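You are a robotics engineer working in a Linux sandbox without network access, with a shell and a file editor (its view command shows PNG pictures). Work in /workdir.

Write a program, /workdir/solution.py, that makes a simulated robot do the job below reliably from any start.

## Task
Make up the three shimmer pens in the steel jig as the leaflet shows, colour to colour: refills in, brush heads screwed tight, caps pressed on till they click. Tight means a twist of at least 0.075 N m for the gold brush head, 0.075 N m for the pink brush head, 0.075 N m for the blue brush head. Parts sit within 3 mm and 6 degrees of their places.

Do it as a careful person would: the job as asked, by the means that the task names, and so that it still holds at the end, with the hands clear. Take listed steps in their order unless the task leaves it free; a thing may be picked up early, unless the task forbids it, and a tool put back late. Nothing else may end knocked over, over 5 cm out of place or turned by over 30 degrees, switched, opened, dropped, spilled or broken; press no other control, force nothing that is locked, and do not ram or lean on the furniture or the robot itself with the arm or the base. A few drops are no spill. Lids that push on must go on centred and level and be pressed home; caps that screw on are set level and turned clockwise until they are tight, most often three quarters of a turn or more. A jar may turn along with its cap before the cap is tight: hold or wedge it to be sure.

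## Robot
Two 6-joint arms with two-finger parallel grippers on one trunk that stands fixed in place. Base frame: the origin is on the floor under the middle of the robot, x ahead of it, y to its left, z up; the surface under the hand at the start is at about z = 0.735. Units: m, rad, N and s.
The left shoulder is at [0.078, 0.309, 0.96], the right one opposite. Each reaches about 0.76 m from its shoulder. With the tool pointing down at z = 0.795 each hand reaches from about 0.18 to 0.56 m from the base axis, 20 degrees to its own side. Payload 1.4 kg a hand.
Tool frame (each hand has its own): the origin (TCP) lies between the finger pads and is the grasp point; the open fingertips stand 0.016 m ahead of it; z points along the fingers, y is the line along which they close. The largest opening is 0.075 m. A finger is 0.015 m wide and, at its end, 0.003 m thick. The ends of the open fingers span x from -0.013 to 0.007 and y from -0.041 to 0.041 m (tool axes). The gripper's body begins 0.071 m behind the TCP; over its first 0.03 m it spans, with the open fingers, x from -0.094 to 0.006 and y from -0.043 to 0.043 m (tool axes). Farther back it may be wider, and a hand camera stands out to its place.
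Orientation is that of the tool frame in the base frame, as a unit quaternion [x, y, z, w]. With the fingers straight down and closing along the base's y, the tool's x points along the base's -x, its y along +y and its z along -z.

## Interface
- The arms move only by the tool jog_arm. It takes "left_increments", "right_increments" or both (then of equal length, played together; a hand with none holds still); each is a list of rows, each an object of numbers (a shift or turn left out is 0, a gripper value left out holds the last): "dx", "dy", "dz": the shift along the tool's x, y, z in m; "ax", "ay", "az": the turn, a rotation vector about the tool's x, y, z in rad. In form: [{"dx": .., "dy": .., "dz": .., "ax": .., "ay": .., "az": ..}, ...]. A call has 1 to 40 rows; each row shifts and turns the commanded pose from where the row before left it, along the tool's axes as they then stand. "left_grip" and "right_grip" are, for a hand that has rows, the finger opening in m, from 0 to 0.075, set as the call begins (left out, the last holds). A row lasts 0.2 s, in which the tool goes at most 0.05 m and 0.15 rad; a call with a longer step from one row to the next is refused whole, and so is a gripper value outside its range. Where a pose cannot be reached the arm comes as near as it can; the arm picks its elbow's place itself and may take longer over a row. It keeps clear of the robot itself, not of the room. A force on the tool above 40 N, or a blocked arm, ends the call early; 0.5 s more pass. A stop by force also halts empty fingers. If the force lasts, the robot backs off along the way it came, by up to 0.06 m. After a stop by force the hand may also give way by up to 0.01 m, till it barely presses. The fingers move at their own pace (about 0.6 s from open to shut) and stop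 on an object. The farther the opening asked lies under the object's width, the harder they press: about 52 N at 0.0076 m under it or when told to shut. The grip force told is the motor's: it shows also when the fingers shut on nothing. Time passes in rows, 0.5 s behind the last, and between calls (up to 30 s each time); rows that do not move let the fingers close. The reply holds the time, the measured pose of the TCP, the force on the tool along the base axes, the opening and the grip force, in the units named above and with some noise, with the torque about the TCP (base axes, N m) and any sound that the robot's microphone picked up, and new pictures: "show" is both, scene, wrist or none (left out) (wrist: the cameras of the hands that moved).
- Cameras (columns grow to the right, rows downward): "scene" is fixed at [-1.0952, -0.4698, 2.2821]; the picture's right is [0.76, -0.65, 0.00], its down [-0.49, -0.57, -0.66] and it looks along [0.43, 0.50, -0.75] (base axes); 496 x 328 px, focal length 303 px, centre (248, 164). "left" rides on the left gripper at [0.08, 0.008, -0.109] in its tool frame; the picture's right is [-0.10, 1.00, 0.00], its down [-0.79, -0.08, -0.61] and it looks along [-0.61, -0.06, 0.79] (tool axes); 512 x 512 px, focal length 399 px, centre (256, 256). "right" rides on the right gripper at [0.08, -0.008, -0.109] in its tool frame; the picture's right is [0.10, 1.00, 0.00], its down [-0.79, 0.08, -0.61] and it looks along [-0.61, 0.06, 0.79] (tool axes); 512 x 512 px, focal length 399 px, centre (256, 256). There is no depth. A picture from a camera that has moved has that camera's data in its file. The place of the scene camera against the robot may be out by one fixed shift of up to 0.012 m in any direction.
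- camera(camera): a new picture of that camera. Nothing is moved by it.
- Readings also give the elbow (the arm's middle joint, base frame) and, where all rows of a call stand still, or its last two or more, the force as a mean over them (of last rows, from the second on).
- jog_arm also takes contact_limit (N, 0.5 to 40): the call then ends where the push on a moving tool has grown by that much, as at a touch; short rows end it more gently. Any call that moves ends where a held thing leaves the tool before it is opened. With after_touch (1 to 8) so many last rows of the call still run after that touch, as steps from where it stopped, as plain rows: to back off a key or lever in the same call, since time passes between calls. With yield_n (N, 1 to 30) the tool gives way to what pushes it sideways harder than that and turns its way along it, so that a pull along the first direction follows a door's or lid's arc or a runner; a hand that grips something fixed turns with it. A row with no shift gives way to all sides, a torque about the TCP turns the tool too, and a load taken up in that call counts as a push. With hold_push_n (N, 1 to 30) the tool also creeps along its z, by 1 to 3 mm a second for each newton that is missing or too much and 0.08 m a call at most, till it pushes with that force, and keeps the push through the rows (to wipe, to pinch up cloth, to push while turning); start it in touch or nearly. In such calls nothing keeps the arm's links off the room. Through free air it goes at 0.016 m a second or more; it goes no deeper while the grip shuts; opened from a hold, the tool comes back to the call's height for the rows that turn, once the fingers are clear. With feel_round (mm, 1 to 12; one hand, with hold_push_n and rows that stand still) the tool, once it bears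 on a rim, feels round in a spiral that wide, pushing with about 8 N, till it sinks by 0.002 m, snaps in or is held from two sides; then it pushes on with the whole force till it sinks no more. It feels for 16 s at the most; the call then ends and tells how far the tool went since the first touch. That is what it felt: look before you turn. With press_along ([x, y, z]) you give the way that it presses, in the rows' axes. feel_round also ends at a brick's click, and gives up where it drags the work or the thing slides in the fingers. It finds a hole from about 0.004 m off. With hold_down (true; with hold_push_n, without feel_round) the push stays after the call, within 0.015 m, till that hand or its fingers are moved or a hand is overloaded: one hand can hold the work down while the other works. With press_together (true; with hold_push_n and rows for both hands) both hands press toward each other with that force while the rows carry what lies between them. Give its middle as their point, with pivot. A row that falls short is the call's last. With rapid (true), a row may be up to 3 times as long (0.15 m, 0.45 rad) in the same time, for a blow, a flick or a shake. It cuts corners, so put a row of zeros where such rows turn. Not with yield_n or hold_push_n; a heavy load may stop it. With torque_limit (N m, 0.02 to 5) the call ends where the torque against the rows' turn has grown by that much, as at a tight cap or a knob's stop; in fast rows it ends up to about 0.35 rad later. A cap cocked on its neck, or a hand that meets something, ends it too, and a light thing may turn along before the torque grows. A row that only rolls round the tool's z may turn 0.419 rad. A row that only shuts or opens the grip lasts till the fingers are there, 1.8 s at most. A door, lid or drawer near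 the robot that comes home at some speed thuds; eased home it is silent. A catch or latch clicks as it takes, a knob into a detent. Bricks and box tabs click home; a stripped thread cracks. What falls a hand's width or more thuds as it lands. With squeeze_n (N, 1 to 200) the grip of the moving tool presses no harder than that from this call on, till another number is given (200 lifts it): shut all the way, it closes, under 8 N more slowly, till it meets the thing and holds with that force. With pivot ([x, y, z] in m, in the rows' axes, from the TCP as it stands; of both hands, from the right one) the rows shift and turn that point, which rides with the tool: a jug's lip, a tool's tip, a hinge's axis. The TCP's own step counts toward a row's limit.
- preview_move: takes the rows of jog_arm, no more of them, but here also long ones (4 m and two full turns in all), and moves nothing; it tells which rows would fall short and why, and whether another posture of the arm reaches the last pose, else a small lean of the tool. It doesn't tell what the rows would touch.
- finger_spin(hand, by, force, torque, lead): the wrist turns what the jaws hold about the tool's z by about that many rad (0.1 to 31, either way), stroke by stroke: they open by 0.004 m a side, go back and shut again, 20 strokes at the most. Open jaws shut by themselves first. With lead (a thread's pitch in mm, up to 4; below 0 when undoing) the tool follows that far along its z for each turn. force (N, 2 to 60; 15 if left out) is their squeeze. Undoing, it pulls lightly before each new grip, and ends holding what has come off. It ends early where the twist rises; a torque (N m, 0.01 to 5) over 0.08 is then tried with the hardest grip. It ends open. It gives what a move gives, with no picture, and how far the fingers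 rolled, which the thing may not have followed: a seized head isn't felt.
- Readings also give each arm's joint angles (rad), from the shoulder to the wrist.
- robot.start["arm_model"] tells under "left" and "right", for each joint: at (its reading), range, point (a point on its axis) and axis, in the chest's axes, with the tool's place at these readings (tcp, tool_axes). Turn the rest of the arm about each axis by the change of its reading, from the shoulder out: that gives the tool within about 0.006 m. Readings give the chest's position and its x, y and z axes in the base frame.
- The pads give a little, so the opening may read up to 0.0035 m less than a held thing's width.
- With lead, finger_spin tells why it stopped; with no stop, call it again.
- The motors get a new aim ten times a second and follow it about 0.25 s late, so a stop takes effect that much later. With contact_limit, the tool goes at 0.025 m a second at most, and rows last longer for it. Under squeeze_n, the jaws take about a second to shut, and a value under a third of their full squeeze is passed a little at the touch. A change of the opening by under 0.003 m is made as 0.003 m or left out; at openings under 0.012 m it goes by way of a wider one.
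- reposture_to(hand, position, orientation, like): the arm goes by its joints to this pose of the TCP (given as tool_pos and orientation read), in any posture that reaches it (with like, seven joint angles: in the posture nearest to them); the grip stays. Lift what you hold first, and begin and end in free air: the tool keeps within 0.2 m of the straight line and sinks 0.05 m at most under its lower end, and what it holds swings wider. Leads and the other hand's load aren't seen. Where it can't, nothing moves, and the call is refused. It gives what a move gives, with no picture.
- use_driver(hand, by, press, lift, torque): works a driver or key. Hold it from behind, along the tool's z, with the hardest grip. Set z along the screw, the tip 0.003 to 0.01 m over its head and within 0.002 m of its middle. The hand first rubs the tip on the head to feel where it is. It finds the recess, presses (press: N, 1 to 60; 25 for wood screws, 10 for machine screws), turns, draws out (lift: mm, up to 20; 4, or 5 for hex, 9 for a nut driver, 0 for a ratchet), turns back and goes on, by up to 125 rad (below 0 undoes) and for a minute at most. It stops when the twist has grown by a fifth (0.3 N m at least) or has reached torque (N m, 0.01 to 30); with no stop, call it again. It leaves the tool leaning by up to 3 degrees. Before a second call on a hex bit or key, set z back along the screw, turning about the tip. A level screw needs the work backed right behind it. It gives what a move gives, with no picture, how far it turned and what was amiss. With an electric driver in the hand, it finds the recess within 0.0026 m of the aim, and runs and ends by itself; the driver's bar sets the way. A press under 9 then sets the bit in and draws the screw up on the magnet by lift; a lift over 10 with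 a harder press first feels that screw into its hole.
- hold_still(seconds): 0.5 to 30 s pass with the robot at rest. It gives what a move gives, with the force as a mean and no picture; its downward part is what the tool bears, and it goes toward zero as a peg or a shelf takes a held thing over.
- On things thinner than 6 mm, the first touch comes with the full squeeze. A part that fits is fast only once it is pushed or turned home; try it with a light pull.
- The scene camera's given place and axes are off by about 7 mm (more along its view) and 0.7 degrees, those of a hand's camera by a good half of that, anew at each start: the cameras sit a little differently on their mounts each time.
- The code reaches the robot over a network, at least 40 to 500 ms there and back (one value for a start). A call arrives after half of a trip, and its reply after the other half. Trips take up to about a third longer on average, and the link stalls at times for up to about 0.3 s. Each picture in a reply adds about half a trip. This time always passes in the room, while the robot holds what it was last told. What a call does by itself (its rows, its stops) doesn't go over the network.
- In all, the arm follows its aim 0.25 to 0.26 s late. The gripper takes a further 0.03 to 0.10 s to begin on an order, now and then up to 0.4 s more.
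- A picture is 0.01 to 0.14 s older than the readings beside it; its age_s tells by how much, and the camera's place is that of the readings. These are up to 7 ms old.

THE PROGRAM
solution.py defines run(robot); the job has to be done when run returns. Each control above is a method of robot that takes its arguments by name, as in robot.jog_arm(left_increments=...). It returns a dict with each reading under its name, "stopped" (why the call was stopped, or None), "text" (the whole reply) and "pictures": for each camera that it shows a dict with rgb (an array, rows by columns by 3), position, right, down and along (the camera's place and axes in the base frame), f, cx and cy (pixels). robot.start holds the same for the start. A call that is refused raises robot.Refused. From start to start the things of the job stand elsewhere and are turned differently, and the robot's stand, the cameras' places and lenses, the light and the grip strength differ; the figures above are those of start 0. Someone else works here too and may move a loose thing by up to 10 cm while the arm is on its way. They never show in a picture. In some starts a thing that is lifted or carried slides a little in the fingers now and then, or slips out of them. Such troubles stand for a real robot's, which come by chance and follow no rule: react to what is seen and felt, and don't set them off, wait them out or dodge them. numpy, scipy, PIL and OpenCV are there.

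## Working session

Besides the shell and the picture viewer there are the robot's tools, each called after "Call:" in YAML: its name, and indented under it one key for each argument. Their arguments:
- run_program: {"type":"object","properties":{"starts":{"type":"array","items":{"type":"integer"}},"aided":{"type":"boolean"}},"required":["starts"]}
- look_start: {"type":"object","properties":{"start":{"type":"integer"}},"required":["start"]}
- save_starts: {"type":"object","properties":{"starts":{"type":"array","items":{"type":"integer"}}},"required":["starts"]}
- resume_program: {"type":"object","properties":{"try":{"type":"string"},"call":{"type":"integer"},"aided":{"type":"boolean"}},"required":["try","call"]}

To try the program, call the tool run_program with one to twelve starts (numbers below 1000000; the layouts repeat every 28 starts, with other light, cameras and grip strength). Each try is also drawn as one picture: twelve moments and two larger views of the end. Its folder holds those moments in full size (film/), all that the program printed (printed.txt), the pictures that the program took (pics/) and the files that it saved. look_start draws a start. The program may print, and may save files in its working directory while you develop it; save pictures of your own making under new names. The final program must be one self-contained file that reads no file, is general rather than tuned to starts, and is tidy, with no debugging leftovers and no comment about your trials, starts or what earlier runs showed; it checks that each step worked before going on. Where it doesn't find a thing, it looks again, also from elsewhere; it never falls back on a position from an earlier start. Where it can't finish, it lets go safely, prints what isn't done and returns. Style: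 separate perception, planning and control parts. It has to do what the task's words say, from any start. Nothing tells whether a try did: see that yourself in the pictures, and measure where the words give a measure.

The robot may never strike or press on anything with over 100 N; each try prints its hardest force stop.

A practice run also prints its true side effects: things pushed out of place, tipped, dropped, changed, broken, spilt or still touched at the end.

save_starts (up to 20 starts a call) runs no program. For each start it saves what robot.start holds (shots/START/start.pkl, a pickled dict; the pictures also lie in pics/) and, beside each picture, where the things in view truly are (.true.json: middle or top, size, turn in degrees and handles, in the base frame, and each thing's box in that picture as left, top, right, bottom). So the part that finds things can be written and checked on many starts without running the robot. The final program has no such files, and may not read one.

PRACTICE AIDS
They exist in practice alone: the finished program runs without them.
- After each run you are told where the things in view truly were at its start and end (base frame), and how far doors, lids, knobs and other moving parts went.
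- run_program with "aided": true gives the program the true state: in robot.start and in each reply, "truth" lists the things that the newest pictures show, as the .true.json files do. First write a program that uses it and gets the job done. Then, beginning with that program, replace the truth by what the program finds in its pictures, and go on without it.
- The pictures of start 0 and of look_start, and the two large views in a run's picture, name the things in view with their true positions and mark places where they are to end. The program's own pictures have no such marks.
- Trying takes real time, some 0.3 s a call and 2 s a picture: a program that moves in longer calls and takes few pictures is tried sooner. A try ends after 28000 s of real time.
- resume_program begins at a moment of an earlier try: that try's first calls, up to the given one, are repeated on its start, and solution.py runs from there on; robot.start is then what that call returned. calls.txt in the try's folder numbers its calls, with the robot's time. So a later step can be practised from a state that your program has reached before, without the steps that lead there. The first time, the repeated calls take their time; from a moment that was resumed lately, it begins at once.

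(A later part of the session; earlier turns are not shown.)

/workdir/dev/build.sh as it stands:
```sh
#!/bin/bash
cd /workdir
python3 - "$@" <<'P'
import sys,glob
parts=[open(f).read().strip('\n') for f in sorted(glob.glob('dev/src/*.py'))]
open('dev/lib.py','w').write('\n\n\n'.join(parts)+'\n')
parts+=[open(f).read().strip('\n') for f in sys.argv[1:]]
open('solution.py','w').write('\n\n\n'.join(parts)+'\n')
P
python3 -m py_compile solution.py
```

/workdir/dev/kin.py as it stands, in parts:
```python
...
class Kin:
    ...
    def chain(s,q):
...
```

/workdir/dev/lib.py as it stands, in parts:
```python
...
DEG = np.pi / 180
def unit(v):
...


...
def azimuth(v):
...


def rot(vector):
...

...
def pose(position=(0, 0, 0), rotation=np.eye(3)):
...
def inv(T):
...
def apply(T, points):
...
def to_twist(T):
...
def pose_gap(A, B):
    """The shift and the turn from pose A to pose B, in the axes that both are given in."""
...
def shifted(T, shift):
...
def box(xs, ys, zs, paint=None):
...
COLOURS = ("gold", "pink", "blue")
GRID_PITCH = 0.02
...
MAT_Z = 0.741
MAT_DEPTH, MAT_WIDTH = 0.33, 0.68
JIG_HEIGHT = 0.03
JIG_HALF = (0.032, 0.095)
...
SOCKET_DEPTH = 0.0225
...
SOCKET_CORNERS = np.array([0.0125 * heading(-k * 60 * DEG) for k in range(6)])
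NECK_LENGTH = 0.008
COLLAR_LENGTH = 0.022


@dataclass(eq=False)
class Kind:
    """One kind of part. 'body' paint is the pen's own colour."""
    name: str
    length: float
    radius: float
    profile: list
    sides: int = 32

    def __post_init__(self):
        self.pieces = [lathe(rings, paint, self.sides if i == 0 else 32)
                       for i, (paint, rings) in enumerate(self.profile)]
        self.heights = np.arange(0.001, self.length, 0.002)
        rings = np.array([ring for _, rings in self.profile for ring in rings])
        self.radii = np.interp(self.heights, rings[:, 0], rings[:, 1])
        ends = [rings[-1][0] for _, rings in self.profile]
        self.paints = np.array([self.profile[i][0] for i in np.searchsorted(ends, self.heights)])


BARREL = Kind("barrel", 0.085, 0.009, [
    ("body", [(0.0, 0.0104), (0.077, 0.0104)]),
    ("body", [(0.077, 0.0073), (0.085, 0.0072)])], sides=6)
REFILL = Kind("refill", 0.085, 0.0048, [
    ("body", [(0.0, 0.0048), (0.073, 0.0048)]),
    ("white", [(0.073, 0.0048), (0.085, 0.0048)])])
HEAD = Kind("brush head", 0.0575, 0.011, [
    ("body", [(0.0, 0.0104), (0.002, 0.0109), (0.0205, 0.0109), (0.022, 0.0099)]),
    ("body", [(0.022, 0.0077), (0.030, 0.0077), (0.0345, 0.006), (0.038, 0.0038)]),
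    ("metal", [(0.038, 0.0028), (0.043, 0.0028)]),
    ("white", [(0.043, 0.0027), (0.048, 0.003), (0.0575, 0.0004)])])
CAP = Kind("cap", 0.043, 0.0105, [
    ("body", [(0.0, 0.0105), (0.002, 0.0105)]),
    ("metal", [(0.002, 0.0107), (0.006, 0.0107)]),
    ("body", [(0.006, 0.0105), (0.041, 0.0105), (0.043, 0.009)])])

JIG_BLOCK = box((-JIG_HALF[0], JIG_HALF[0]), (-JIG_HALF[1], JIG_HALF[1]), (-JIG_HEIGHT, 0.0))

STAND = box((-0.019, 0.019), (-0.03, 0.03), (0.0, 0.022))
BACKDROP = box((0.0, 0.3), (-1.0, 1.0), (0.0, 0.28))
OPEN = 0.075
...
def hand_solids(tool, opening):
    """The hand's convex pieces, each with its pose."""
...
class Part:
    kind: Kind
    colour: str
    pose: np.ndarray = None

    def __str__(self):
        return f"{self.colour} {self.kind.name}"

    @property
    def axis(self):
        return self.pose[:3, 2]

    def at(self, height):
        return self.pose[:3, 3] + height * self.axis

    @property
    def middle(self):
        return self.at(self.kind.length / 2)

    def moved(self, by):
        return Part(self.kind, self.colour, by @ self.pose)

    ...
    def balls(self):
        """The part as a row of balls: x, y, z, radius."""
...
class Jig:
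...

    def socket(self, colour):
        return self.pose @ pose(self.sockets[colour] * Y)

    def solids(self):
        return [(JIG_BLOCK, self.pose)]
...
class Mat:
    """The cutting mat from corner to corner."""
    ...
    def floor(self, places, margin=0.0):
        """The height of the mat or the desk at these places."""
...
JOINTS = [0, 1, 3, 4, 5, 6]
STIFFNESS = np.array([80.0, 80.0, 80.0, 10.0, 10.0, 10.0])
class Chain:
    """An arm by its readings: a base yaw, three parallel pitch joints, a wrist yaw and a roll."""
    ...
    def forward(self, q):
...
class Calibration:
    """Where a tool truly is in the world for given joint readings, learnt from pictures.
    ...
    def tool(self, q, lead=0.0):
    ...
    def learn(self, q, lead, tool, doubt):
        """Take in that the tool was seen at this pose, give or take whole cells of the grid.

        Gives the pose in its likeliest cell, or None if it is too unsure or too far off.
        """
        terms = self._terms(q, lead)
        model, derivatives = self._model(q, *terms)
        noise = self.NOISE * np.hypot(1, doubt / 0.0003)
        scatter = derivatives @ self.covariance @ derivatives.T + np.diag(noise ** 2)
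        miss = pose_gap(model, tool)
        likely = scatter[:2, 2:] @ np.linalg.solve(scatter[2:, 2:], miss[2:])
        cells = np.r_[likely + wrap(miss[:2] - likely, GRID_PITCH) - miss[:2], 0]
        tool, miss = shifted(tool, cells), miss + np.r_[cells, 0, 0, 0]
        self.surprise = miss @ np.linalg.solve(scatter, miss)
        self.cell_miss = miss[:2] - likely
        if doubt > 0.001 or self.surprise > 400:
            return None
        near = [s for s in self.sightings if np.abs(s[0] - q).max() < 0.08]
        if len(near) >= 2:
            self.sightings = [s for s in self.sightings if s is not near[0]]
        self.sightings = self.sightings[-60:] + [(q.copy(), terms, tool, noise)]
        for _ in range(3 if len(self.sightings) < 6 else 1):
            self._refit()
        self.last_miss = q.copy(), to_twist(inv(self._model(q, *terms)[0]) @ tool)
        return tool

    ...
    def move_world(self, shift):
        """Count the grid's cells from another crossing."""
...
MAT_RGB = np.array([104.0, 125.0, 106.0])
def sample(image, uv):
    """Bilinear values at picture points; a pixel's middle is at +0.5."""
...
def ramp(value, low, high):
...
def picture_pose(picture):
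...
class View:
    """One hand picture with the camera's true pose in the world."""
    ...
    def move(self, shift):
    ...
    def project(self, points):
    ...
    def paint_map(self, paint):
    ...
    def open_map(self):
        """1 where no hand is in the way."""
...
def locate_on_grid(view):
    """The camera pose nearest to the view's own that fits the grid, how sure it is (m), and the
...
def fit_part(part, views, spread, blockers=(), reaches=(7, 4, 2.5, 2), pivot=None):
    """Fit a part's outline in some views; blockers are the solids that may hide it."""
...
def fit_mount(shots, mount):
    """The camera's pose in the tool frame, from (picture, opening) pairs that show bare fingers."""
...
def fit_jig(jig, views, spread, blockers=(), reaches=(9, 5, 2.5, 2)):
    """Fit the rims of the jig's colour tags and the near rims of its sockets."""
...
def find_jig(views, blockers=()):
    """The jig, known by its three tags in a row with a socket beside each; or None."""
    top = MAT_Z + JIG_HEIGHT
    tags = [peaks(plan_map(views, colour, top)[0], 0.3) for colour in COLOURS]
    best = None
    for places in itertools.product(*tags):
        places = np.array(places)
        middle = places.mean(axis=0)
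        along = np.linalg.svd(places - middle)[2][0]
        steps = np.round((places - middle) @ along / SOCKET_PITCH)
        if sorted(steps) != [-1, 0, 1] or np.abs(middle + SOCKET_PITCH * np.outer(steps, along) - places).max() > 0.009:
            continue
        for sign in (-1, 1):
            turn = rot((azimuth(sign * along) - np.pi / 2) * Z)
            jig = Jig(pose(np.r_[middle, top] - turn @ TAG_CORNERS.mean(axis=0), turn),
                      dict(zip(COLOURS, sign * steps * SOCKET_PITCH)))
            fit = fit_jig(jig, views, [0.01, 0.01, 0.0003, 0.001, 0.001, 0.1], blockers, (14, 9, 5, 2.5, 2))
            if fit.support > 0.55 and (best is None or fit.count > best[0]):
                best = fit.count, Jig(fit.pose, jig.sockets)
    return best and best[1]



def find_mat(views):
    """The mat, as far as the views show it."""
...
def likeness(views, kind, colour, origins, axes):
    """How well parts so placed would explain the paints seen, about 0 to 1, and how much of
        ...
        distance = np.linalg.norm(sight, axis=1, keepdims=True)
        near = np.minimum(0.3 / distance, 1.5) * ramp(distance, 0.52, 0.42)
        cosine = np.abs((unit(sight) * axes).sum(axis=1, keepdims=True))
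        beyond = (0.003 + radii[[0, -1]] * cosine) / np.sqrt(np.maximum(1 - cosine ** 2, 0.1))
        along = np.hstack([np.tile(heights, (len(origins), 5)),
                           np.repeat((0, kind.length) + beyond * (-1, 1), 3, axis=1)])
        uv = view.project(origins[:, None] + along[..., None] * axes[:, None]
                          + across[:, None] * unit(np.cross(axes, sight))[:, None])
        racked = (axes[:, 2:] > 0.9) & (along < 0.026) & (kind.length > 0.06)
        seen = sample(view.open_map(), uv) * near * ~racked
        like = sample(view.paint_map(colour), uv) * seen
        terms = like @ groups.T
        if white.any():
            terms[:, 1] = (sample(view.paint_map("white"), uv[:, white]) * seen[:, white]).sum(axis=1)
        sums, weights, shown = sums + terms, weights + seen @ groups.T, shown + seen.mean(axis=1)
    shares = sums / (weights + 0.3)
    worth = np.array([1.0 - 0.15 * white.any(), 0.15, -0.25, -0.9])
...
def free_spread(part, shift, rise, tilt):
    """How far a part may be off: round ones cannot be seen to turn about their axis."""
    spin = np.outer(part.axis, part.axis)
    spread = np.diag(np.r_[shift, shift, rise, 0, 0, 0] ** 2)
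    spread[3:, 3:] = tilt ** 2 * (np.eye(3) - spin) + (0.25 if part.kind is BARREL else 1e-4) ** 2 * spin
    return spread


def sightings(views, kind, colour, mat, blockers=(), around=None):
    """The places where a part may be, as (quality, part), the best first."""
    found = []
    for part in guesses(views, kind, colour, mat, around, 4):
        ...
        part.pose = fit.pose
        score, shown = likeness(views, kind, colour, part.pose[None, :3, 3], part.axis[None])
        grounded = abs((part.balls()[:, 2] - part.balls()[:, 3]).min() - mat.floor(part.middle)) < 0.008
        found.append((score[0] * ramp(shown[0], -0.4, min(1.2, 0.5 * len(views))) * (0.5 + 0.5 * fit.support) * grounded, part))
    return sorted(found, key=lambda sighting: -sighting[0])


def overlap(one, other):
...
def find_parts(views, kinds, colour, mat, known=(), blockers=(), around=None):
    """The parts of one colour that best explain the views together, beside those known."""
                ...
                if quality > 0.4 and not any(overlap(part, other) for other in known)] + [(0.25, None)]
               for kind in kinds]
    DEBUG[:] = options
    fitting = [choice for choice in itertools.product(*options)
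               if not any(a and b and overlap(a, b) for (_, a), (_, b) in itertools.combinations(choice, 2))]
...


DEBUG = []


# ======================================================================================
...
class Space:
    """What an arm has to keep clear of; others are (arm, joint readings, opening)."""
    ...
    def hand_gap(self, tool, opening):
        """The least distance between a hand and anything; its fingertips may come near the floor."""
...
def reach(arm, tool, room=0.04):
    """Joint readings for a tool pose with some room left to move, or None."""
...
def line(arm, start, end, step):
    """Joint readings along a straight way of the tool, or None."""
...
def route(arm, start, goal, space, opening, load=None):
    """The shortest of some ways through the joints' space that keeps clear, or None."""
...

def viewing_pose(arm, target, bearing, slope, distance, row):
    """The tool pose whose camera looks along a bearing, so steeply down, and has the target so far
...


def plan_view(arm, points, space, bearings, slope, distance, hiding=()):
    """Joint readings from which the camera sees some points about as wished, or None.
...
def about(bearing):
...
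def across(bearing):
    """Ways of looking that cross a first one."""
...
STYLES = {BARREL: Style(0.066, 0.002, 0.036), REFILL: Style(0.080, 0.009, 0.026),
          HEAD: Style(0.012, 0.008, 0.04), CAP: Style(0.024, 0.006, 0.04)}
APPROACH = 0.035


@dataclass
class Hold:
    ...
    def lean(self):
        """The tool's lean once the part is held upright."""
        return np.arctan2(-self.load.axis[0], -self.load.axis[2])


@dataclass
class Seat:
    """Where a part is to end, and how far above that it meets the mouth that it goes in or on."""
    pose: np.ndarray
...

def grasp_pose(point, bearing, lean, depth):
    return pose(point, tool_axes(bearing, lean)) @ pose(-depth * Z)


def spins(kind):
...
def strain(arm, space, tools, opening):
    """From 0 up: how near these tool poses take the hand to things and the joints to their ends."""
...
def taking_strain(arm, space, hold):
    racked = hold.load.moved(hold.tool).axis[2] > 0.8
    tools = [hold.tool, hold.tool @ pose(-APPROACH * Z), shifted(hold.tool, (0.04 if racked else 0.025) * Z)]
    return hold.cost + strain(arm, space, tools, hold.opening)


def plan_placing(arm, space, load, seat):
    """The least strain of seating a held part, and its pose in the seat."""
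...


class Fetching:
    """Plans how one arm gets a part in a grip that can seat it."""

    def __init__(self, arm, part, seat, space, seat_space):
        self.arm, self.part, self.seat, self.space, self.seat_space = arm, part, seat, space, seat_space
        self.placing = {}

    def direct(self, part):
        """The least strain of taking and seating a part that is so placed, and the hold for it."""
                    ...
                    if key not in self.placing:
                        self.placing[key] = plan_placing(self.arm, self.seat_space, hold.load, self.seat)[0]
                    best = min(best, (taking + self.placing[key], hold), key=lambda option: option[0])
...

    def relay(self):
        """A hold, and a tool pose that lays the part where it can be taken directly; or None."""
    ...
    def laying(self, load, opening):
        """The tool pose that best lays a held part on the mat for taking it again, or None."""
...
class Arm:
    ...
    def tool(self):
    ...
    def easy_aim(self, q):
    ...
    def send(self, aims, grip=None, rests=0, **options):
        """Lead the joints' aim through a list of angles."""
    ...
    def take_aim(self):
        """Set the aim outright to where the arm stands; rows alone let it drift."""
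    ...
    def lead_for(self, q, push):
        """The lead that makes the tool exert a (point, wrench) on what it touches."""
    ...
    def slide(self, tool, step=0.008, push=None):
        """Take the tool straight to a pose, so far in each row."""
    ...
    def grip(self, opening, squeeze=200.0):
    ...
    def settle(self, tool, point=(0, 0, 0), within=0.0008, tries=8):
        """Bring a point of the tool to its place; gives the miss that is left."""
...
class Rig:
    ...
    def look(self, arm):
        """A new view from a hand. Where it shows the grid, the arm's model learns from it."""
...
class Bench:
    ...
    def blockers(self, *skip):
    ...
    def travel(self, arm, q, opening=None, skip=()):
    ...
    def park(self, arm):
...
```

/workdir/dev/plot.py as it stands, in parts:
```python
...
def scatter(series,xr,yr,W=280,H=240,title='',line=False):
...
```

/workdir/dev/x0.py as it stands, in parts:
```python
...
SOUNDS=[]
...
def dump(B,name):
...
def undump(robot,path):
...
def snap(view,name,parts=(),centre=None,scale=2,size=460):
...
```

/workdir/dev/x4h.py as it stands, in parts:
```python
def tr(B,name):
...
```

Call:
resume_program:
  try: "027_start3"
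  call: 817
  aided: true

```text
start 3: the program crashed; ended at 1234 s after 86 calls; force stops 0; side effects: pen blue cap is still touched; picture: runs/028_start3/film.png
truly, at the start (base frame, m): gold pen barrel middle [0.47, 0.25, 0.783], turned -90.0 degrees; pink shimmer refill middle [0.57, 0.305, 0.783], turned -90.0 degrees; blue pen barrel middle [0.47, 0.305, 0.783], turned -90.0 degrees; gold pen cap middle [0.517, -0.144, 0.752], turned -41.0 degrees; blue brush head middle [0.371, -0.249, 0.746], turned -121.0 degrees; blue t-shirt middle [0.391, -0.706, 0.765], its own corners (two of the hem, then the upper outer ends) [[0.359, -0.718, 0.744], [0.385, -0.725, 0.736], [0.449, -0.793, 0.736], [0.364, -0.607, 0.737]], the middle of its top edge [0.435, -0.69, 0.737], 21% lying open
truly, at the end (base frame, m): gold pen barrel middle [0.506, 0.09, 0.791], turned -90.0 degrees; gold shimmer refill middle [0.506, 0.09, 0.803], turned -110.0 degrees; pink pen barrel middle [0.506, 0.03, 0.791], turned -90.0 degrees; pink shimmer refill middle [0.506, 0.03, 0.803], turned -121.0 degrees; blue pen barrel middle [0.503, -0.031, 0.792], turned -91.0 degrees; gold pen cap middle [0.516, -0.146, 0.751], turned -123.0 degrees; pink brush head middle [0.444, -0.093, 0.752], turned 102.0 degrees; pink pen cap middle [0.656, -0.111, 0.752], turned -13.0 degrees; blue brush head middle [0.501, -0.032, 0.856], turned -143.0 degrees; blue pen cap middle [0.5, -0.033, 0.87], turned -109.0 degrees; steel pen jig middle [0.505, 0.03, 0.756], turned -90.0 degrees; green project board middle [0.555, 0.03, 0.749], turned -90.0 degrees; shimmer pen leaflet middle [0.834, 0.011, 0.868], turned -90.0 degrees
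.81 -30.26  -0.57] barrel [0.9318181818181818, (0.0, array([0., 0., 0.]))] 
    rel [-0.84  1.51 42.65] tilt [ 0.16  2.21 -0.02]
{'centre': [0.504, -0.028, 0.899], 'yaw': -109.0, 'tilt': 1, 'foot_top_z': [0.877, 0.92]}
 held 0.46 79 [ -1.38   0.25   0.21 -27.41  30.89   0.14] barrel [0.9743589743589743, (0.54, array([-0.51,  0.65,  0.84]))] 
    rel [-2.16  0.19 34.48] tilt [-0.84  2.21 -0.03]
{'centre': [0.503, -0.029, 0.89], 'yaw': -109.0, 'tilt': 2, 'foot_top_z': [0.868, 0.912]} []
 held 0.45 74 [  0.87   1.32  -0.65  30.64 -30.22   0.09] barrel [0.9090909090909091, (0.46, array([ 0.92,  2.44, -0.01]))] 
    rel [ 1.49  1.91 26.88] tilt [ 2.21 -1.46  0.03]
{'centre': [0.505, -0.029, 0.883], 'yaw': -109.0, 'tilt': 4, 'foot_top_z': [0.861, 0.906]} []
 held 0.53 73 [ 0.53 -1.22  0.29 -5.75  6.37  0.05] barrel [0.7659574468085106, (0.58, array([0.99, 0.59, 0.09]))] 
    rel [-1.32 -0.47 17.59] tilt [ 0.1   1.99 -0.  ]
{'centre': [0.501, -0.031, 0.874], 'yaw': -109.0, 'tilt': 2, 'foot_top_z': [0.852, 0.896]} []
CHECKPOINT cap_on 894 t 1225.7
2 [-2.3  -2.24 14.23] [2.1, 1.3, 1.0] [-0.49  1.06  0.14 12.24 -0.66  0.88] []
     {'centre': [0.5, -0.032, 0.871], 'yaw': -109.0, 'tilt': 1, 'foot_top_z': [0.849, 0.893]}
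4 [-2.49 -3.06 13.1 ] [0.9, 0.8, 4.4] [-1.02  2.04  0.78 14.11 -1.09 -1.01] []
     {'centre': [0.5, -0.032, 0.871], 'yaw': -109.0, 'tilt': 1, 'foot_top_z': [0.849, 0.893]}
6 [-3.07 -2.88 12.  ] [-0.4, 0.4, 4.6] [-0.48  3.64  1.08 15.37 -0.74 -0.54] []
     {'centre': [0.5, -0.032, 0.871], 'yaw': -109.0, 'tilt': 1, 'foot_top_z': [0.849, 0.893]}
8 [-3.03 -3.31 11.98] [0.0, 0.6, 7.8] [-0.86  3.81  2.63 17.07 -1.11 -1.41] []
     {'centre': [0.5, -0.032, 0.871], 'yaw': -109.0, 'tilt': 1, 'foot_top_z': [0.849, 0.892]}
Traceback (most recent call last):
  File "solution.py", line 1730, in run
    arm.send([arm.easy_aim(q)+arm.lead_for(q,(tip+0.02*arm.load.axis,np.r_[0,0,-F,0,0,0]))],rests=2)
    ~~~~~~~~^^^^^^^^^^^^^^^^^^^^^^^^^^^^^^^^^^^^^^^^^^^^^^^^^^^^^^^^^^^^^^^^^^^^^^^^^^^^^^^^^^^^^^^^
  File "solution.py", line 1378, in send
    raise Trouble(f"the {self.side} arm was stopped: {reply['stopped']}")
<run_path>.Trouble: the right arm was stopped: stopped in row 3 (right hand): the arm was blocked; the commanded pose is now the measured one
```

```bash
cd /workdir && head -24 runs/028_start3/printed.txt | cut -c1-200; python3 dev/mont.py /tmp/m.png 6 0.62 runs/028_start3/snap0*.png
```

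```text
CHECKPOINT screwed 821 t 1131.7
prefit True 0.61 [ 1.36 -2.39 -0.01 -0.01  0.03 16.07]
settle 1.6 8 width 0.0203 16.6 moved [ -0.61  -1.54  -1.52 -28.71   3.74 -10.92]
laid 0.5350877192982456 [ 0.44 -2.93  0.    0.02 -0.24  6.84]
blue cap lean 74.26990203773563
prefit True 0.83 [ 0.28  0.22 -0.01  0.03 -0.26 -4.63]
settle 0.6 5 width 0.0205 16.3 moved [-0.06 -0.29  0.62 20.59  0.15 -8.78]
 held 0.52 85 [ -0.11  -0.3   -0.52 -15.29   2.85   0.14] barrel [0.8947368421052632, (0.0, array([0., 0., 0.]))] 
    rel [ 1.45 -0.31 55.18] tilt [-0.46  0.64 -0.01]
 held 0.46 84 [ -1.03  -0.44  -0.72 -28.41  41.83   0.43] barrel [0.925, (0.0, array([0., 0., 0.]))] 
    rel [ 0.1   0.49 51.9 ] tilt [-0.57  3.02 -0.04]
    gap [ -0.24   0.19   0.    20.72 -45.49   0.  ]
  dipped 0.135 [-2.    1.07 42.13]
 held 0.55 86 [  0.68   0.27   0.52  25.81 -30.26  -0.57] barrel [0.9318181818181818, (0.0, array([0., 0., 0.]))] 
    rel [-0.84  1.51 42.65] tilt [ 0.16  2.21 -0.02]
{'centre': [0.504, -0.028, 0.899], 'yaw': -109.0, 'tilt': 1, 'foot_top_z': [0.877, 0.92]}
 held 0.46 79 [ -1.38   0.25   0.21 -27.41  30.89   0.14] barrel [0.9743589743589743, (0.54, array([-0.51,  0.65,  0.84]))] 
    rel [-2.16  0.19 34.48] tilt [-0.84  2.21 -0.03]
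{'centre': [0.503, -0.029, 0.89], 'yaw': -109.0, 'tilt': 2, 'foot_top_z': [0.868, 0.912]} []
 held 0.45 74 [  0.87   1.32  -0.65  30.64 -30.22   0.09] barrel [0.9090909090909091, (0.46, array([ 0.92,  2.44, -0.01]))] 
    rel [ 1.49  1.91 26.88] tilt [ 2.21 -1.46  0.03]
{'centre': [0.505, -0.029, 0.883], 'yaw': -109.0, 'tilt': 4, 'foot_top_z': [0.861, 0.906]} []
 held 0.53 73 [ 0.53 -1.22  0.29 -5.75  6.37  0.05] barrel [0.7659574468085106, (0.58, array([0.99, 0.59, 0.09]))] 
    rel [-1.32 -0.47 17.59] tilt [ 0.1   1.99 -0.  ]
```

View /tmp/m.png

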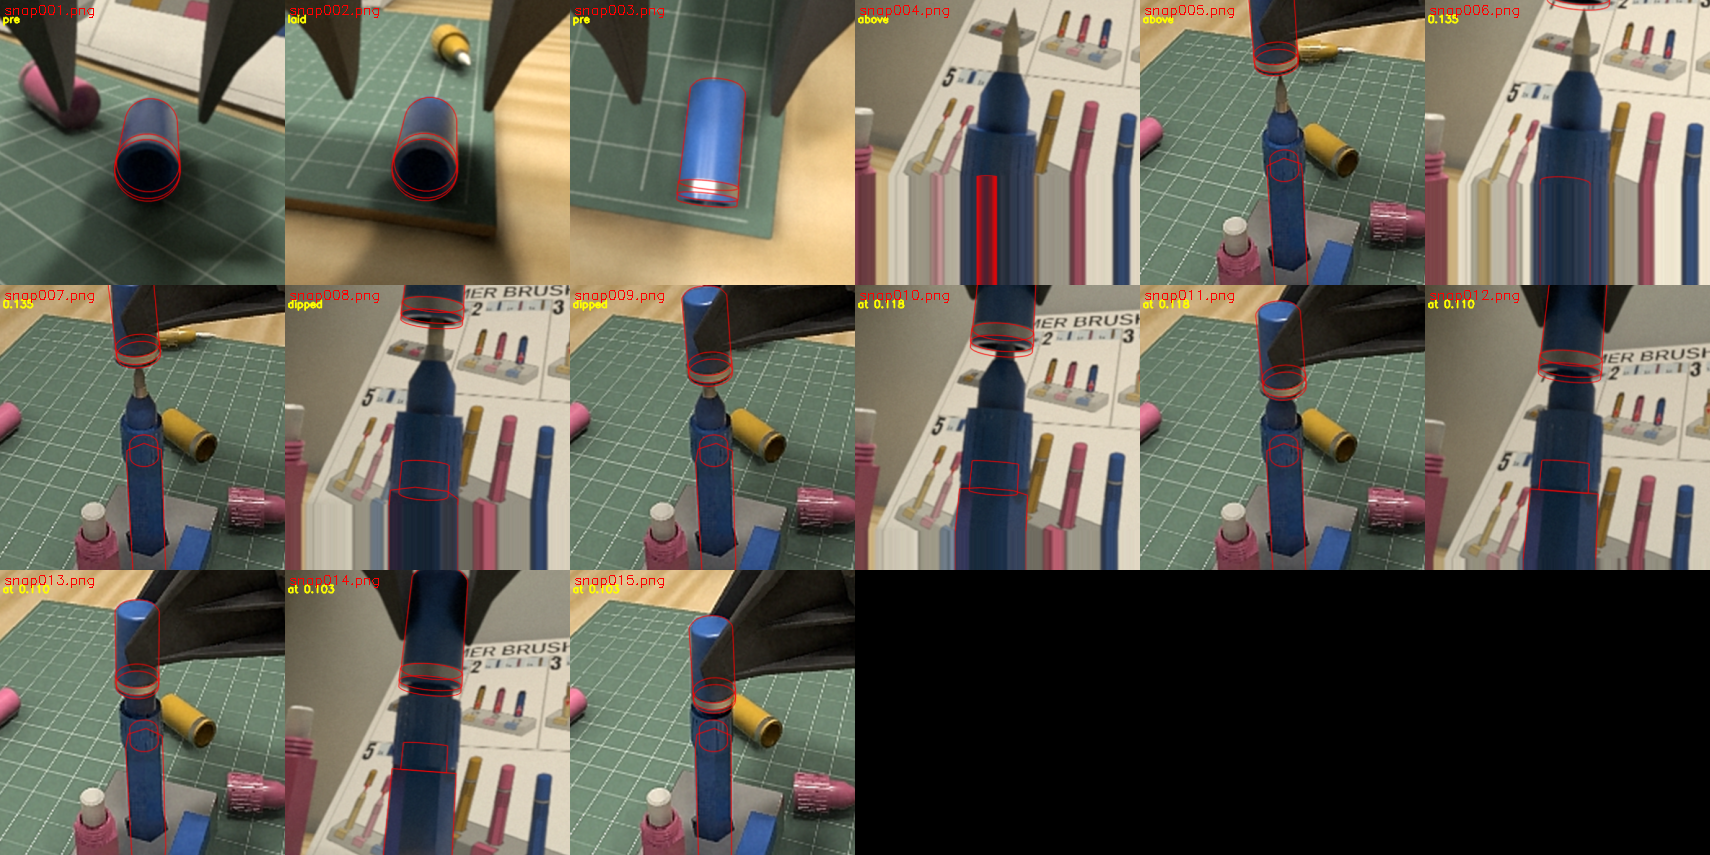

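```bash
cd /workdir && cat > dev/x3.py <<'E'
def run(robot):
    B=undump(robot,'/workdir/runs/028_start3/state_cap_on.pkl'); rig=B.rig; arm=rig.right; eye=rig.left; barrel=B.parts[BARREL,'blue']
    part=arm.load.moved(arm.tool); arm.grip(0.04,20); arm.load=None; B.parts[CAP,'blue']=part; arm.slide(arm.tool@pose(-0.035*Z))
    views=[rig.look(arm),rig.look(eye)]; print(tr(B,'blue pen cap'))
    for v in views: snap(v,'left',[],barrel.at(0.1),3)
    f=fit_part(part,views[1:],free_spread(part,0.002,0.002,0.03),B.blockers(part)); part.pose=f.pose; print(f.support,(part.at(0)-barrel.at(0.1))*1e3)
    point=part.at(0.028); own=azimuth(point-arm.chain.points[0]); T=grasp_pose(point,own,22*DEG,0.004); tip=0.004*Z
    B.park(eye); B.travel(arm,reach(arm,T@pose(-0.035*Z)),0.04); v=rig.look(arm); arm.slide(T,0.005); arm.settle(T,tip,0.001); arm.grip(0,30); dump(B,'regripped')
    q=arm.q.copy()
    for F in (2,4,6,8,10,12,14,16,18,20,23,26,30):
        try: arm.send([arm.easy_aim(q)+arm.lead_for(q,(tip,np.r_[0,0,-F,0,0,0]))],rests=2)
        except Trouble as e: print(e,SOUNDS); arm.take_aim(); break
        print(F,(apply(arm.tool,tip)-point)*1e3,rig.reply['right_ft_force'],(arm.q-q)*1e3,'lead',pose_gap(arm.chain.forward(arm.q),arm.chain.forward(arm.aim))*1e3,SOUNDS); rig.look(arm); print('    ',tr(B,'blue pen cap'))
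        if SOUNDS: print(rig.reply.keys()); break
    arm.send([arm.easy_aim(arm.q)])
    arm.grip(0.04); arm.slide(arm.tool@pose(-0.035*Z))
    for v in [rig.look(arm)]: snap(v,'left',[],barrel.at(0.1),3)
    print(tr(B,'blue pen cap'),tr(B,'blue brush head'),tr(B,'blue pen barrel'),SOUNDS)
E
dev/build.sh dev/x0.py dev/x4h.py dev/x5h.py dev/x3.py
```

```text
(no output)
```

Call:
resume_program:
  try: "028_start3"
  call: 894
  aided: true

```text
start 3: the program ran to its end; ended at 1269 s after 38 calls; force stops 0; side effects: none; picture: runs/029_start3/film.png
truly, at the start (base frame, m): gold pen barrel middle [0.47, 0.25, 0.783], turned -90.0 degrees; pink shimmer refill middle [0.57, 0.305, 0.783], turned -90.0 degrees; blue pen barrel middle [0.47, 0.305, 0.783], turned -90.0 degrees; gold pen cap middle [0.517, -0.144, 0.752], turned -41.0 degrees; blue brush head middle [0.371, -0.249, 0.746], turned -121.0 degrees; blue t-shirt middle [0.391, -0.706, 0.765], its own corners (two of the hem, then the upper outer ends) [[0.359, -0.718, 0.744], [0.385, -0.725, 0.736], [0.449, -0.793, 0.736], [0.364, -0.607, 0.737]], the middle of its top edge [0.435, -0.69, 0.737], 21% lying open
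truly, at the end (base frame, m): gold pen barrel middle [0.506, 0.09, 0.791], turned -90.0 degrees; gold shimmer refill middle [0.506, 0.09, 0.803], turned -110.0 degrees; pink pen barrel middle [0.506, 0.03, 0.791], turned -90.0 degrees; pink shimmer refill middle [0.506, 0.03, 0.803], turned -121.0 degrees; blue pen barrel middle [0.505, -0.03, 0.791], turned -93.0 degrees; gold brush head middle [0.554, -0.286, 0.751], turned 108.0 degrees; gold pen cap middle [0.516, -0.146, 0.751], turned -123.0 degrees; pink brush head middle [0.444, -0.093, 0.752], turned 102.0 degrees; pink pen cap middle [0.656, -0.111, 0.752], turned -13.0 degrees; blue brush head middle [0.505, -0.03, 0.856], turned -146.0 degrees; blue pen cap middle [0.505, -0.03, 0.87], turned -110.0 degrees; steel pen jig middle [0.505, 0.03, 0.756], turned -90.0 degrees; green project board middle [0.555, 0.03, 0.749], turned -90.0 degrees; shimmer pen leaflet middle [0.834, 0.011, 0.868], turned -90.0 degrees
294118 [ 2.81  1.18 -0.12]
CHECKPOINT regripped 913 t 1253.1
2 [-0.21 -0.26 -0.93] [4.0, 2.4, 2.9] [-0.21  0.9   0.25 -0.4   0.38  0.12] lead [ -3.94  -2.34  -5.6  -12.17  19.16   0.43] []
     {'centre': [0.505, -0.03, 0.871], 'yaw': -111.0, 'tilt': 0, 'foot_top_z': [0.849, 0.892]}
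4 [-0.86  0.27 -1.31] [1.8, 1.3, 3.7] [ 0.69  1.78  0.21  0.35  0.64 -0.51] lead [ -8.23  -5.61 -13.94 -27.69  43.65  -1.11] []
     {'centre': [0.505, -0.03, 0.871], 'yaw': -111.0, 'tilt': 0, 'foot_top_z': [0.849, 0.892]}
6 [ 0.17 -1.95 -1.73] [2.9, 1.3, 5.2] [-1.06  3.14  0.52  1.48 -0.08 -0.28] lead [-13.09  -7.85 -21.71 -43.58  66.49   0.53] []
     {'centre': [0.505, -0.03, 0.871], 'yaw': -111.0, 'tilt': 0, 'foot_top_z': [0.849, 0.892]}
8 [-1.56  0.14 -1.51] [-2.0, -1.9, 5.9] [ 0.19  3.29  1.59  3.33  0.73 -1.34] lead [-17.21 -11.1  -29.6  -57.84  90.02  -1.49] []
     {'centre': [0.504, -0.03, 0.871], 'yaw': -111.0, 'tilt': 0, 'foot_top_z': [0.849, 0.892]}
10 [-0.97 -0.34 -1.72] [-2.7, -2.1, 7.0] [ 0.83  4.4   1.66  4.12  2.4  -1.16] lead [-22.05 -14.3  -37.15 -72.28 114.68  -1.45] []
     {'centre': [0.504, -0.03, 0.87], 'yaw': -111.0, 'tilt': 0, 'foot_top_z': [0.849, 0.892]}
12 [-0.5  -2.28 -1.81] [-3.3, -1.7, 8.0] [-0.56  5.52  1.29  6.78  2.86 -1.7 ] lead [-27.18 -16.65 -44.52 -86.69 137.72  -0.44] []
     {'centre': [0.504, -0.031, 0.87], 'yaw': -111.0, 'tilt': 1, 'foot_top_z': [0.849, 0.892]}
14 [-1.1   0.64 -2.67] [0.0, -0.4, 11.5] [ 0.22  6.74  4.82 -0.4   0.22 -1.25] lead [ -32.71  -21.19  -50.95 -106.99  164.     -1.48] [(926, 'heard', 'snap'), (926, 'heard: snap')]
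     {'centre': [0.505, -0.03, 0.869], 'yaw': -110.0, 'tilt': 0, 'foot_top_z': [0.848, 0.891]}
dict_keys(['stopped', 'text', 'time_s', 'left_tool_pos', 'left_orientation', 'left_ft_force', 'left_mean force', 'left_ft_torque', 'left_gripper_width', 'left_gripper_force', 'left_joint angles', 'left_elbow', 'right_tool_pos', 'right_orientation', 'right_ft_force', 'right_mean force', 'right_ft_torque', 'right_gripper_width', 'right_gripper_force', 'right_joint angles', 'right_elbow', "right joints allow a turn about the tool's z of", 'chest position', 'chest axes', 'heard', 'truth', 'pictures'])
{'centre': [0.505, -0.03, 0.87], 'yaw': -110.0, 'tilt': 0, 'foot_top_z': [0.848, 0.891]} {'centre': [0.505, -0.03, 0.856], 'yaw': -146.0, 'tilt': 0, 'foot_top_z': [0.827, 0.884]} {'centre': [0.505, -0.03, 0.791], 'yaw': -93.0, 'tilt': 0, 'foot_top_z': [0.749, 0.834]} [(926, 'heard', 'snap'), (926, 'heard: snap')]
```

```bash
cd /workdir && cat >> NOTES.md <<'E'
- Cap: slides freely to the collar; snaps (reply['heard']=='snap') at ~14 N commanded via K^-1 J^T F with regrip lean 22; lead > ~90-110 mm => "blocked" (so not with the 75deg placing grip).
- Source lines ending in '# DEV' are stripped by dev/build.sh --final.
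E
python3 - <<'E'
p='/workdir/dev/src/02_things.py'; s=open(p).read()
s=s.replace("MAT_DEPTH, MAT_WIDTH = 0.33, 0.68\n","").replace("NECK_LENGTH = 0.008\nCOLLAR_LENGTH = 0.022\n","")
s=s.replace('''
JIG_BLOCK =''','''

@dataclass
class Fitting:
    """How a kind of part joins a pen, in heights of its lower end over the socket's floor.

    It has to be lined up at each of the mouths, given with their tolerances; it is let go at
    'release', comes to 'rest', and is at 'home' once screwed or pressed. Then the pen looks like 'pen'.
    """
    mouths: tuple
    release: float
    rest: float
    home: float
    pen: Kind


def pen_kind(*layers):
    """A barrel's body with more pieces on it, each lot raised by so much."""
    profile = BARREL.profile[:1] + [(paint, [(z + height, r) for z, r in rings])
                                    for pieces, height in layers for paint, rings in pieces]
    return Kind("pen", profile[-1][1][-1][0], BARREL.radius, profile, sides=6)


FITTINGS = {
    BARREL: Fitting(((SOCKET_DEPTH, 0.0006),), -0.004, 0.0, 0.0, pen_kind((BARREL.profile[1:], 0.0))),
    REFILL: Fitting(((0.085, 0.0004),), 0.015, 0.012, 0.012,
                    pen_kind((BARREL.profile[1:], 0.0), (REFILL.profile[1:], 0.012))),
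    HEAD: Fitting(((0.097, 0.0012), (0.085, 0.0005)), 0.08, 0.081, 0.077, pen_kind((HEAD.profile, 0.077))),
    CAP: Fitting(((0.1345, 0.002), (0.111, 0.001)), 0.098, 0.1, 0.099,
                 pen_kind((HEAD.profile[:1], 0.077), (CAP.profile, 0.099)))}

JIG_BLOCK =''')
s=s.replace('''    def socket(self, colour):
        return self.pose @ pose(self.sockets[colour] * Y)
''','''    def socket(self, colour):
        """The frame of a socket's floor."""
        return self.pose @ pose(self.sockets[colour] * Y - SOCKET_DEPTH * Z)
''')
s=s.replace('''    def moved(self, by):''','''    @property
    def upright(self):
        return self.axis[2] > 0.8

    def moved(self, by):''')
open(p,'w').write(s)

p='/workdir/dev/src/03_kinematics.py'; s=open(p).read()
s=s.replace("""        self.surprise = miss @ np.linalg.solve(scatter, miss)
        self.cell_miss = miss[:2] - likely
        if doubt > 0.001 or self.surprise > 400:""","""        if doubt > 0.001 or miss @ np.linalg.solve(scatter, miss) > 400:""")
open(p,'w').write(s)

p='/workdir/dev/src/04_perception.py'; s=open(p).read()
s=s.replace("    DEBUG[:] = options\n","").replace("\n\nDEBUG = []","")
s=s.replace("(0.25 if part.kind is BARREL else 1e-4)","(0.25 if part.kind.sides == 6 else 1e-4)")
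s=s.replace("racked = (axes[:, 2:] > 0.9) & (along < 0.026) & (kind.length > 0.06)","racked = (axes[:, 2:] > 0.9) & (origins[:, 2:] + along < MAT_Z + 0.027) & (kind.length > 0.06)")
s=s.replace("    return best and best[1]\n\n\n\n","    return best and best[1]\n\n\n")
s=s.replace('''def sightings(''','''def resting_spread(part, shift, turn):
    """The same for a part at rest, whose height and slope a single view would only spoil."""
    return free_spread(part, shift, 0.0005, 0.01) if part.upright else [shift, shift, 0.0001, 0.002, 0.002, turn]


def band_evidence(views, cap):
    """From -1 to 1: whether a cap shows its metal band at the end where it should be."""
    total, weight = 0.0, 1e-3
    for view in views:
        sight = view.eye - cap.middle
        side = np.cross(cap.axis, unit(sight))
        angles = np.linspace(-0.9, 0.9, 7)[:, None]
        ring = CAP.radius * (np.cos(angles) * np.cross(unit(side), cap.axis) + np.sin(angles) * unit(side))
        uv = view.project(np.array([cap.at(0.004) + ring, cap.at(CAP.length - 0.004) + ring]))
        seen = sample(view.open_map(), uv).prod(axis=0) * (side @ side) * (0.2 / np.linalg.norm(sight)) ** 2
        band, body = sample(view.paint_map(cap.colour), uv)
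        total, weight = total + (body - band) @ seen, weight + seen.sum()
    return total / (weight + 1)


def presence(views, part):
    """About 0 to 1: how surely the views show a part where it is thought to be."""
    score, shown = likeness(views, part.kind, part.colour, part.pose[None, :3, 3], part.axis[None])
    return score[0] * ramp(shown[0], -0.4, min(1.2, 0.5 * len(views)))


def find_in_hand(views, part, tool):
    """The likeliest pose of a part that may have slid and tipped between the fingers."""
    closing, pinch = tool[:3, 1], part.at((apply(tool, 0.008 * Z) - part.at(0)) @ part.axis)
    tips, along, aside = np.array(list(itertools.product(
        np.arange(-32, 33, 4) * DEG, np.arange(-0.016, 0.0161, 0.002), np.arange(-0.008, 0.0081, 0.002)))).T
    turns = Rotation.from_rotvec(np.outer(tips, closing))
    axes = turns.apply(part.axis.copy())
    origins = pinch + turns.apply(part.at(0) - pinch) + along[:, None] * axes + aside[:, None] * np.cross(axes, closing)
    score = likeness(views, part.kind, part.colour, origins, axes)[0]
    best = np.argmax(score - 0.1 * np.abs(tips) - 3 * np.hypot(along, aside))
    return pose(origins[best], turns[best].as_matrix() @ part.pose[:3, :3])


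def sightings(''')
old=s[s.index("        score, shown = likeness(views, kind, colour, part.pose[None, :3, 3], part.axis[None])\n        grounded"):s.index("    return sorted(found, key=lambda sighting")]
s=s.replace(old,'''        balls = part.balls()
        grounded = abs((balls[:, 2] - balls[:, 3]).min() - mat.floor(part.middle)) < 0.008
        banded = 0.15 * (band_evidence(useful, part) - 0.3) if kind is CAP else 0.0
        found.append(((presence(views, part) * (0.5 + 0.5 * fit.support) + banded) * grounded, part))
''')
s=s.replace('''               for kind in kinds]
    fitting''','''               for kind in kinds]
    trace('options', colour, [[(round(float(q), 2), p and (p.middle[:2] * 1e3).round().tolist()) for q, p in o[:-1]] for o in options])  # DEV
    fitting''')
open(p,'w').write(s)

p='/workdir/dev/src/05_planning.py'; s=open(p).read()
s=s.replace("    racked = hold.load.moved(hold.tool).axis[2] > 0.8\n    tools = [hold.tool, hold.tool @ pose(-APPROACH * Z), shifted(hold.tool, (0.04 if racked else 0.025) * Z)]\n",
"    tools = [hold.tool, hold.tool @ pose(-APPROACH * Z), shifted(hold.tool, hold.lift * Z)]\n")
s=s.replace('''        return np.arctan2(-self.load.axis[0], -self.load.axis[2])
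''','''        return np.arctan2(-self.load.axis[0], -self.load.axis[2])

    @property
    def lift(self):
        return 0.04 if self.load.moved(self.tool).upright else 0.025
''')
old=s[s.index("@dataclass\nclass Seat"):s.index("def grasp_pose")]
s=s.replace(old,"")
old=s[s.index("def plan_placing("):s.index("class Fetching")]
s=s.replace(old,'''def plan_placing(arm, space, load, socket):
    """The least strain of joining a held part to the pen in a socket, and the part's axes for it."""
    fitting, options = FITTINGS[load.kind], []
    for spin in spins(load.kind):
        tool = socket @ pose(fitting.rest * Z, rot(spin * Z)) @ inv(load.pose)
        if tool[:3, 2] @ unit((socket[:3, 3] - arm.chain.points[0]) * (1, 1, 0)) > -0.05:
            above = shifted(tool, (fitting.mouths[0][0] + OVERHEAD - fitting.rest) * Z)
            options.append((strain(arm, space, [tool, above, tool @ pose(-APPROACH * Z)], STYLES[load.kind].opening),
                            socket[:3, :3] @ rot(spin * Z)))
    return min(options, key=lambda option: option[0], default=(np.inf, None))


''')
s=s.replace("APPROACH = 0.035\n","APPROACH = 0.035\nOVERHEAD = 0.018\n")
s=s.replace('''    def __init__(self, arm, part, seat, space, seat_space):
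        self.arm, self.part, self.seat, self.space, self.seat_space = arm, part, seat, space, seat_space''','''    def __init__(self, arm, part, socket, space, pen_space):
        self.arm, self.part, self.socket, self.space, self.pen_space = arm, part, socket, space, pen_space''')
s=s.replace("plan_placing(self.arm, self.seat_space, hold.load, self.seat)[0]","(plan_placing(self.arm, self.pen_space, hold.load, self.socket)[0]\n                                             + 1.5 * max(hold.lean - 60 * DEG, 0))")
s+='''

# ---- working on a part that sits on its pen ----

@dataclass
class Working:
    """Fingers round an upright part, leaning so far, coming from a first bearing and turning to a last."""
    lean: float
    first: float
    last: float
    DEPTH = 0.007
    OPENING = 0.035

    def tool(self, point, share=0.0):
        return grasp_pose(point, self.first + share * (self.last - self.first), self.lean, self.DEPTH)


def plan_strokes(arm, space, point):
    """The cost and the way of the longest easy clockwise stroke about an upright axis."""
    bearings = azimuth(point - arm.chain.points[0]) + np.arange(60, -61, -7.5) * DEG
    best = np.inf, None
    for lean in np.arange(22, 55, 4) * DEG:
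        tools = [grasp_pose(point, bearing, lean, Working.DEPTH) for bearing in bearings]
        easy = [strain(arm, space, [tool, tool @ pose(-APPROACH * Z)], Working.OPENING) < 1.6 for tool in tools]
        for good, run in itertools.groupby(range(len(easy)), easy.__getitem__):
            first, *_, last = 2 * list(run)
            sweep = bearings[first] - bearings[last]
            if good and sweep > 25 * DEG and 1.5 * lean - sweep < best[0]:
                best = 1.5 * lean - sweep, Working(lean, bearings[first], bearings[last])
    return best


def plan_press(arm, space, point):
    """The cost and the way of a push straight down; the less the hand leans, the less its wrist gives."""
    best = np.inf, None
    for lean, turn in itertools.product(np.arange(12, 45, 3) * DEG, (0, 15, -15, 30, -30)):
        bearing = azimuth(point - arm.chain.points[0]) + turn * DEG
        tool = grasp_pose(point, bearing, lean, Working.DEPTH)
        cost = 6 * lean + strain(arm, space, [tool, tool @ pose(-APPROACH * Z)], Working.OPENING)
        if cost < best[0]:
            best = cost, Working(lean, bearing, bearing)
    return best
'''
open(p,'w').write(s)
E
cat > dev/src/07_control.py <<'E'
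# ======================================================================================
# Control
# ======================================================================================

class Trouble(Exception):
    """A step did not work."""


def jog_row(A, B):
    return dict(zip(("dx", "dy", "dz", "ax", "ay", "az"), map(float, to_twist(inv(A) @ B))))


class Arm:
    """One arm, steered by its joints: each is a soft spring with friction, so its aim has to
    lead it by a lag that depends on its load and on the way it goes."""
    FRICTION = np.array([0.006, -0.002, 0.008, 0.010, 0.0106, 0.011])
    FRICTION_BY_LEVER = np.array([0.0, 0.063, 0.022, 0.066, 0.073, 0.0])
    SAG = np.array([0.0, 0.0034, -0.0054, 0.001, 0.0, 0.0])
    SAG_BY_LEVER = np.array([0.0, 0.018, -0.017, 0.052, 0.176, 0.0])
    SLIDING = np.array([0.5, 1.0, 1.0, 1.0, 1.0, 1.0])
    GAP_WEIGHT = np.array([1.0, 1.0, 0.6, 0.02, 0.02, 0.02])
    KICK = np.array([2.0, 1.5, 1.35, 1.3, 1.45, 1.25])
    KICK_SCATTER = np.array([0.002, 0.0007, 0.0008, 0.0008, 0.0005, 0.0005])

    def __init__(self, rig, side):
        start = rig.robot.start
        self.rig, self.side = rig, side
        self.chain = Chain(start["arm_model"][side], np.round(start["chest position"], 2))
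        self.calibration = Calibration(self.chain)
        self.aim = self.chain.rest.copy()
        self.kick = np.zeros((3, 6))
        self.tints = []
        self.load = None
        self.read(start)
        self.mount = inv(self.chain.forward(self.q)) @ picture_pose(start["pictures"][side])

    def read(self, reply):
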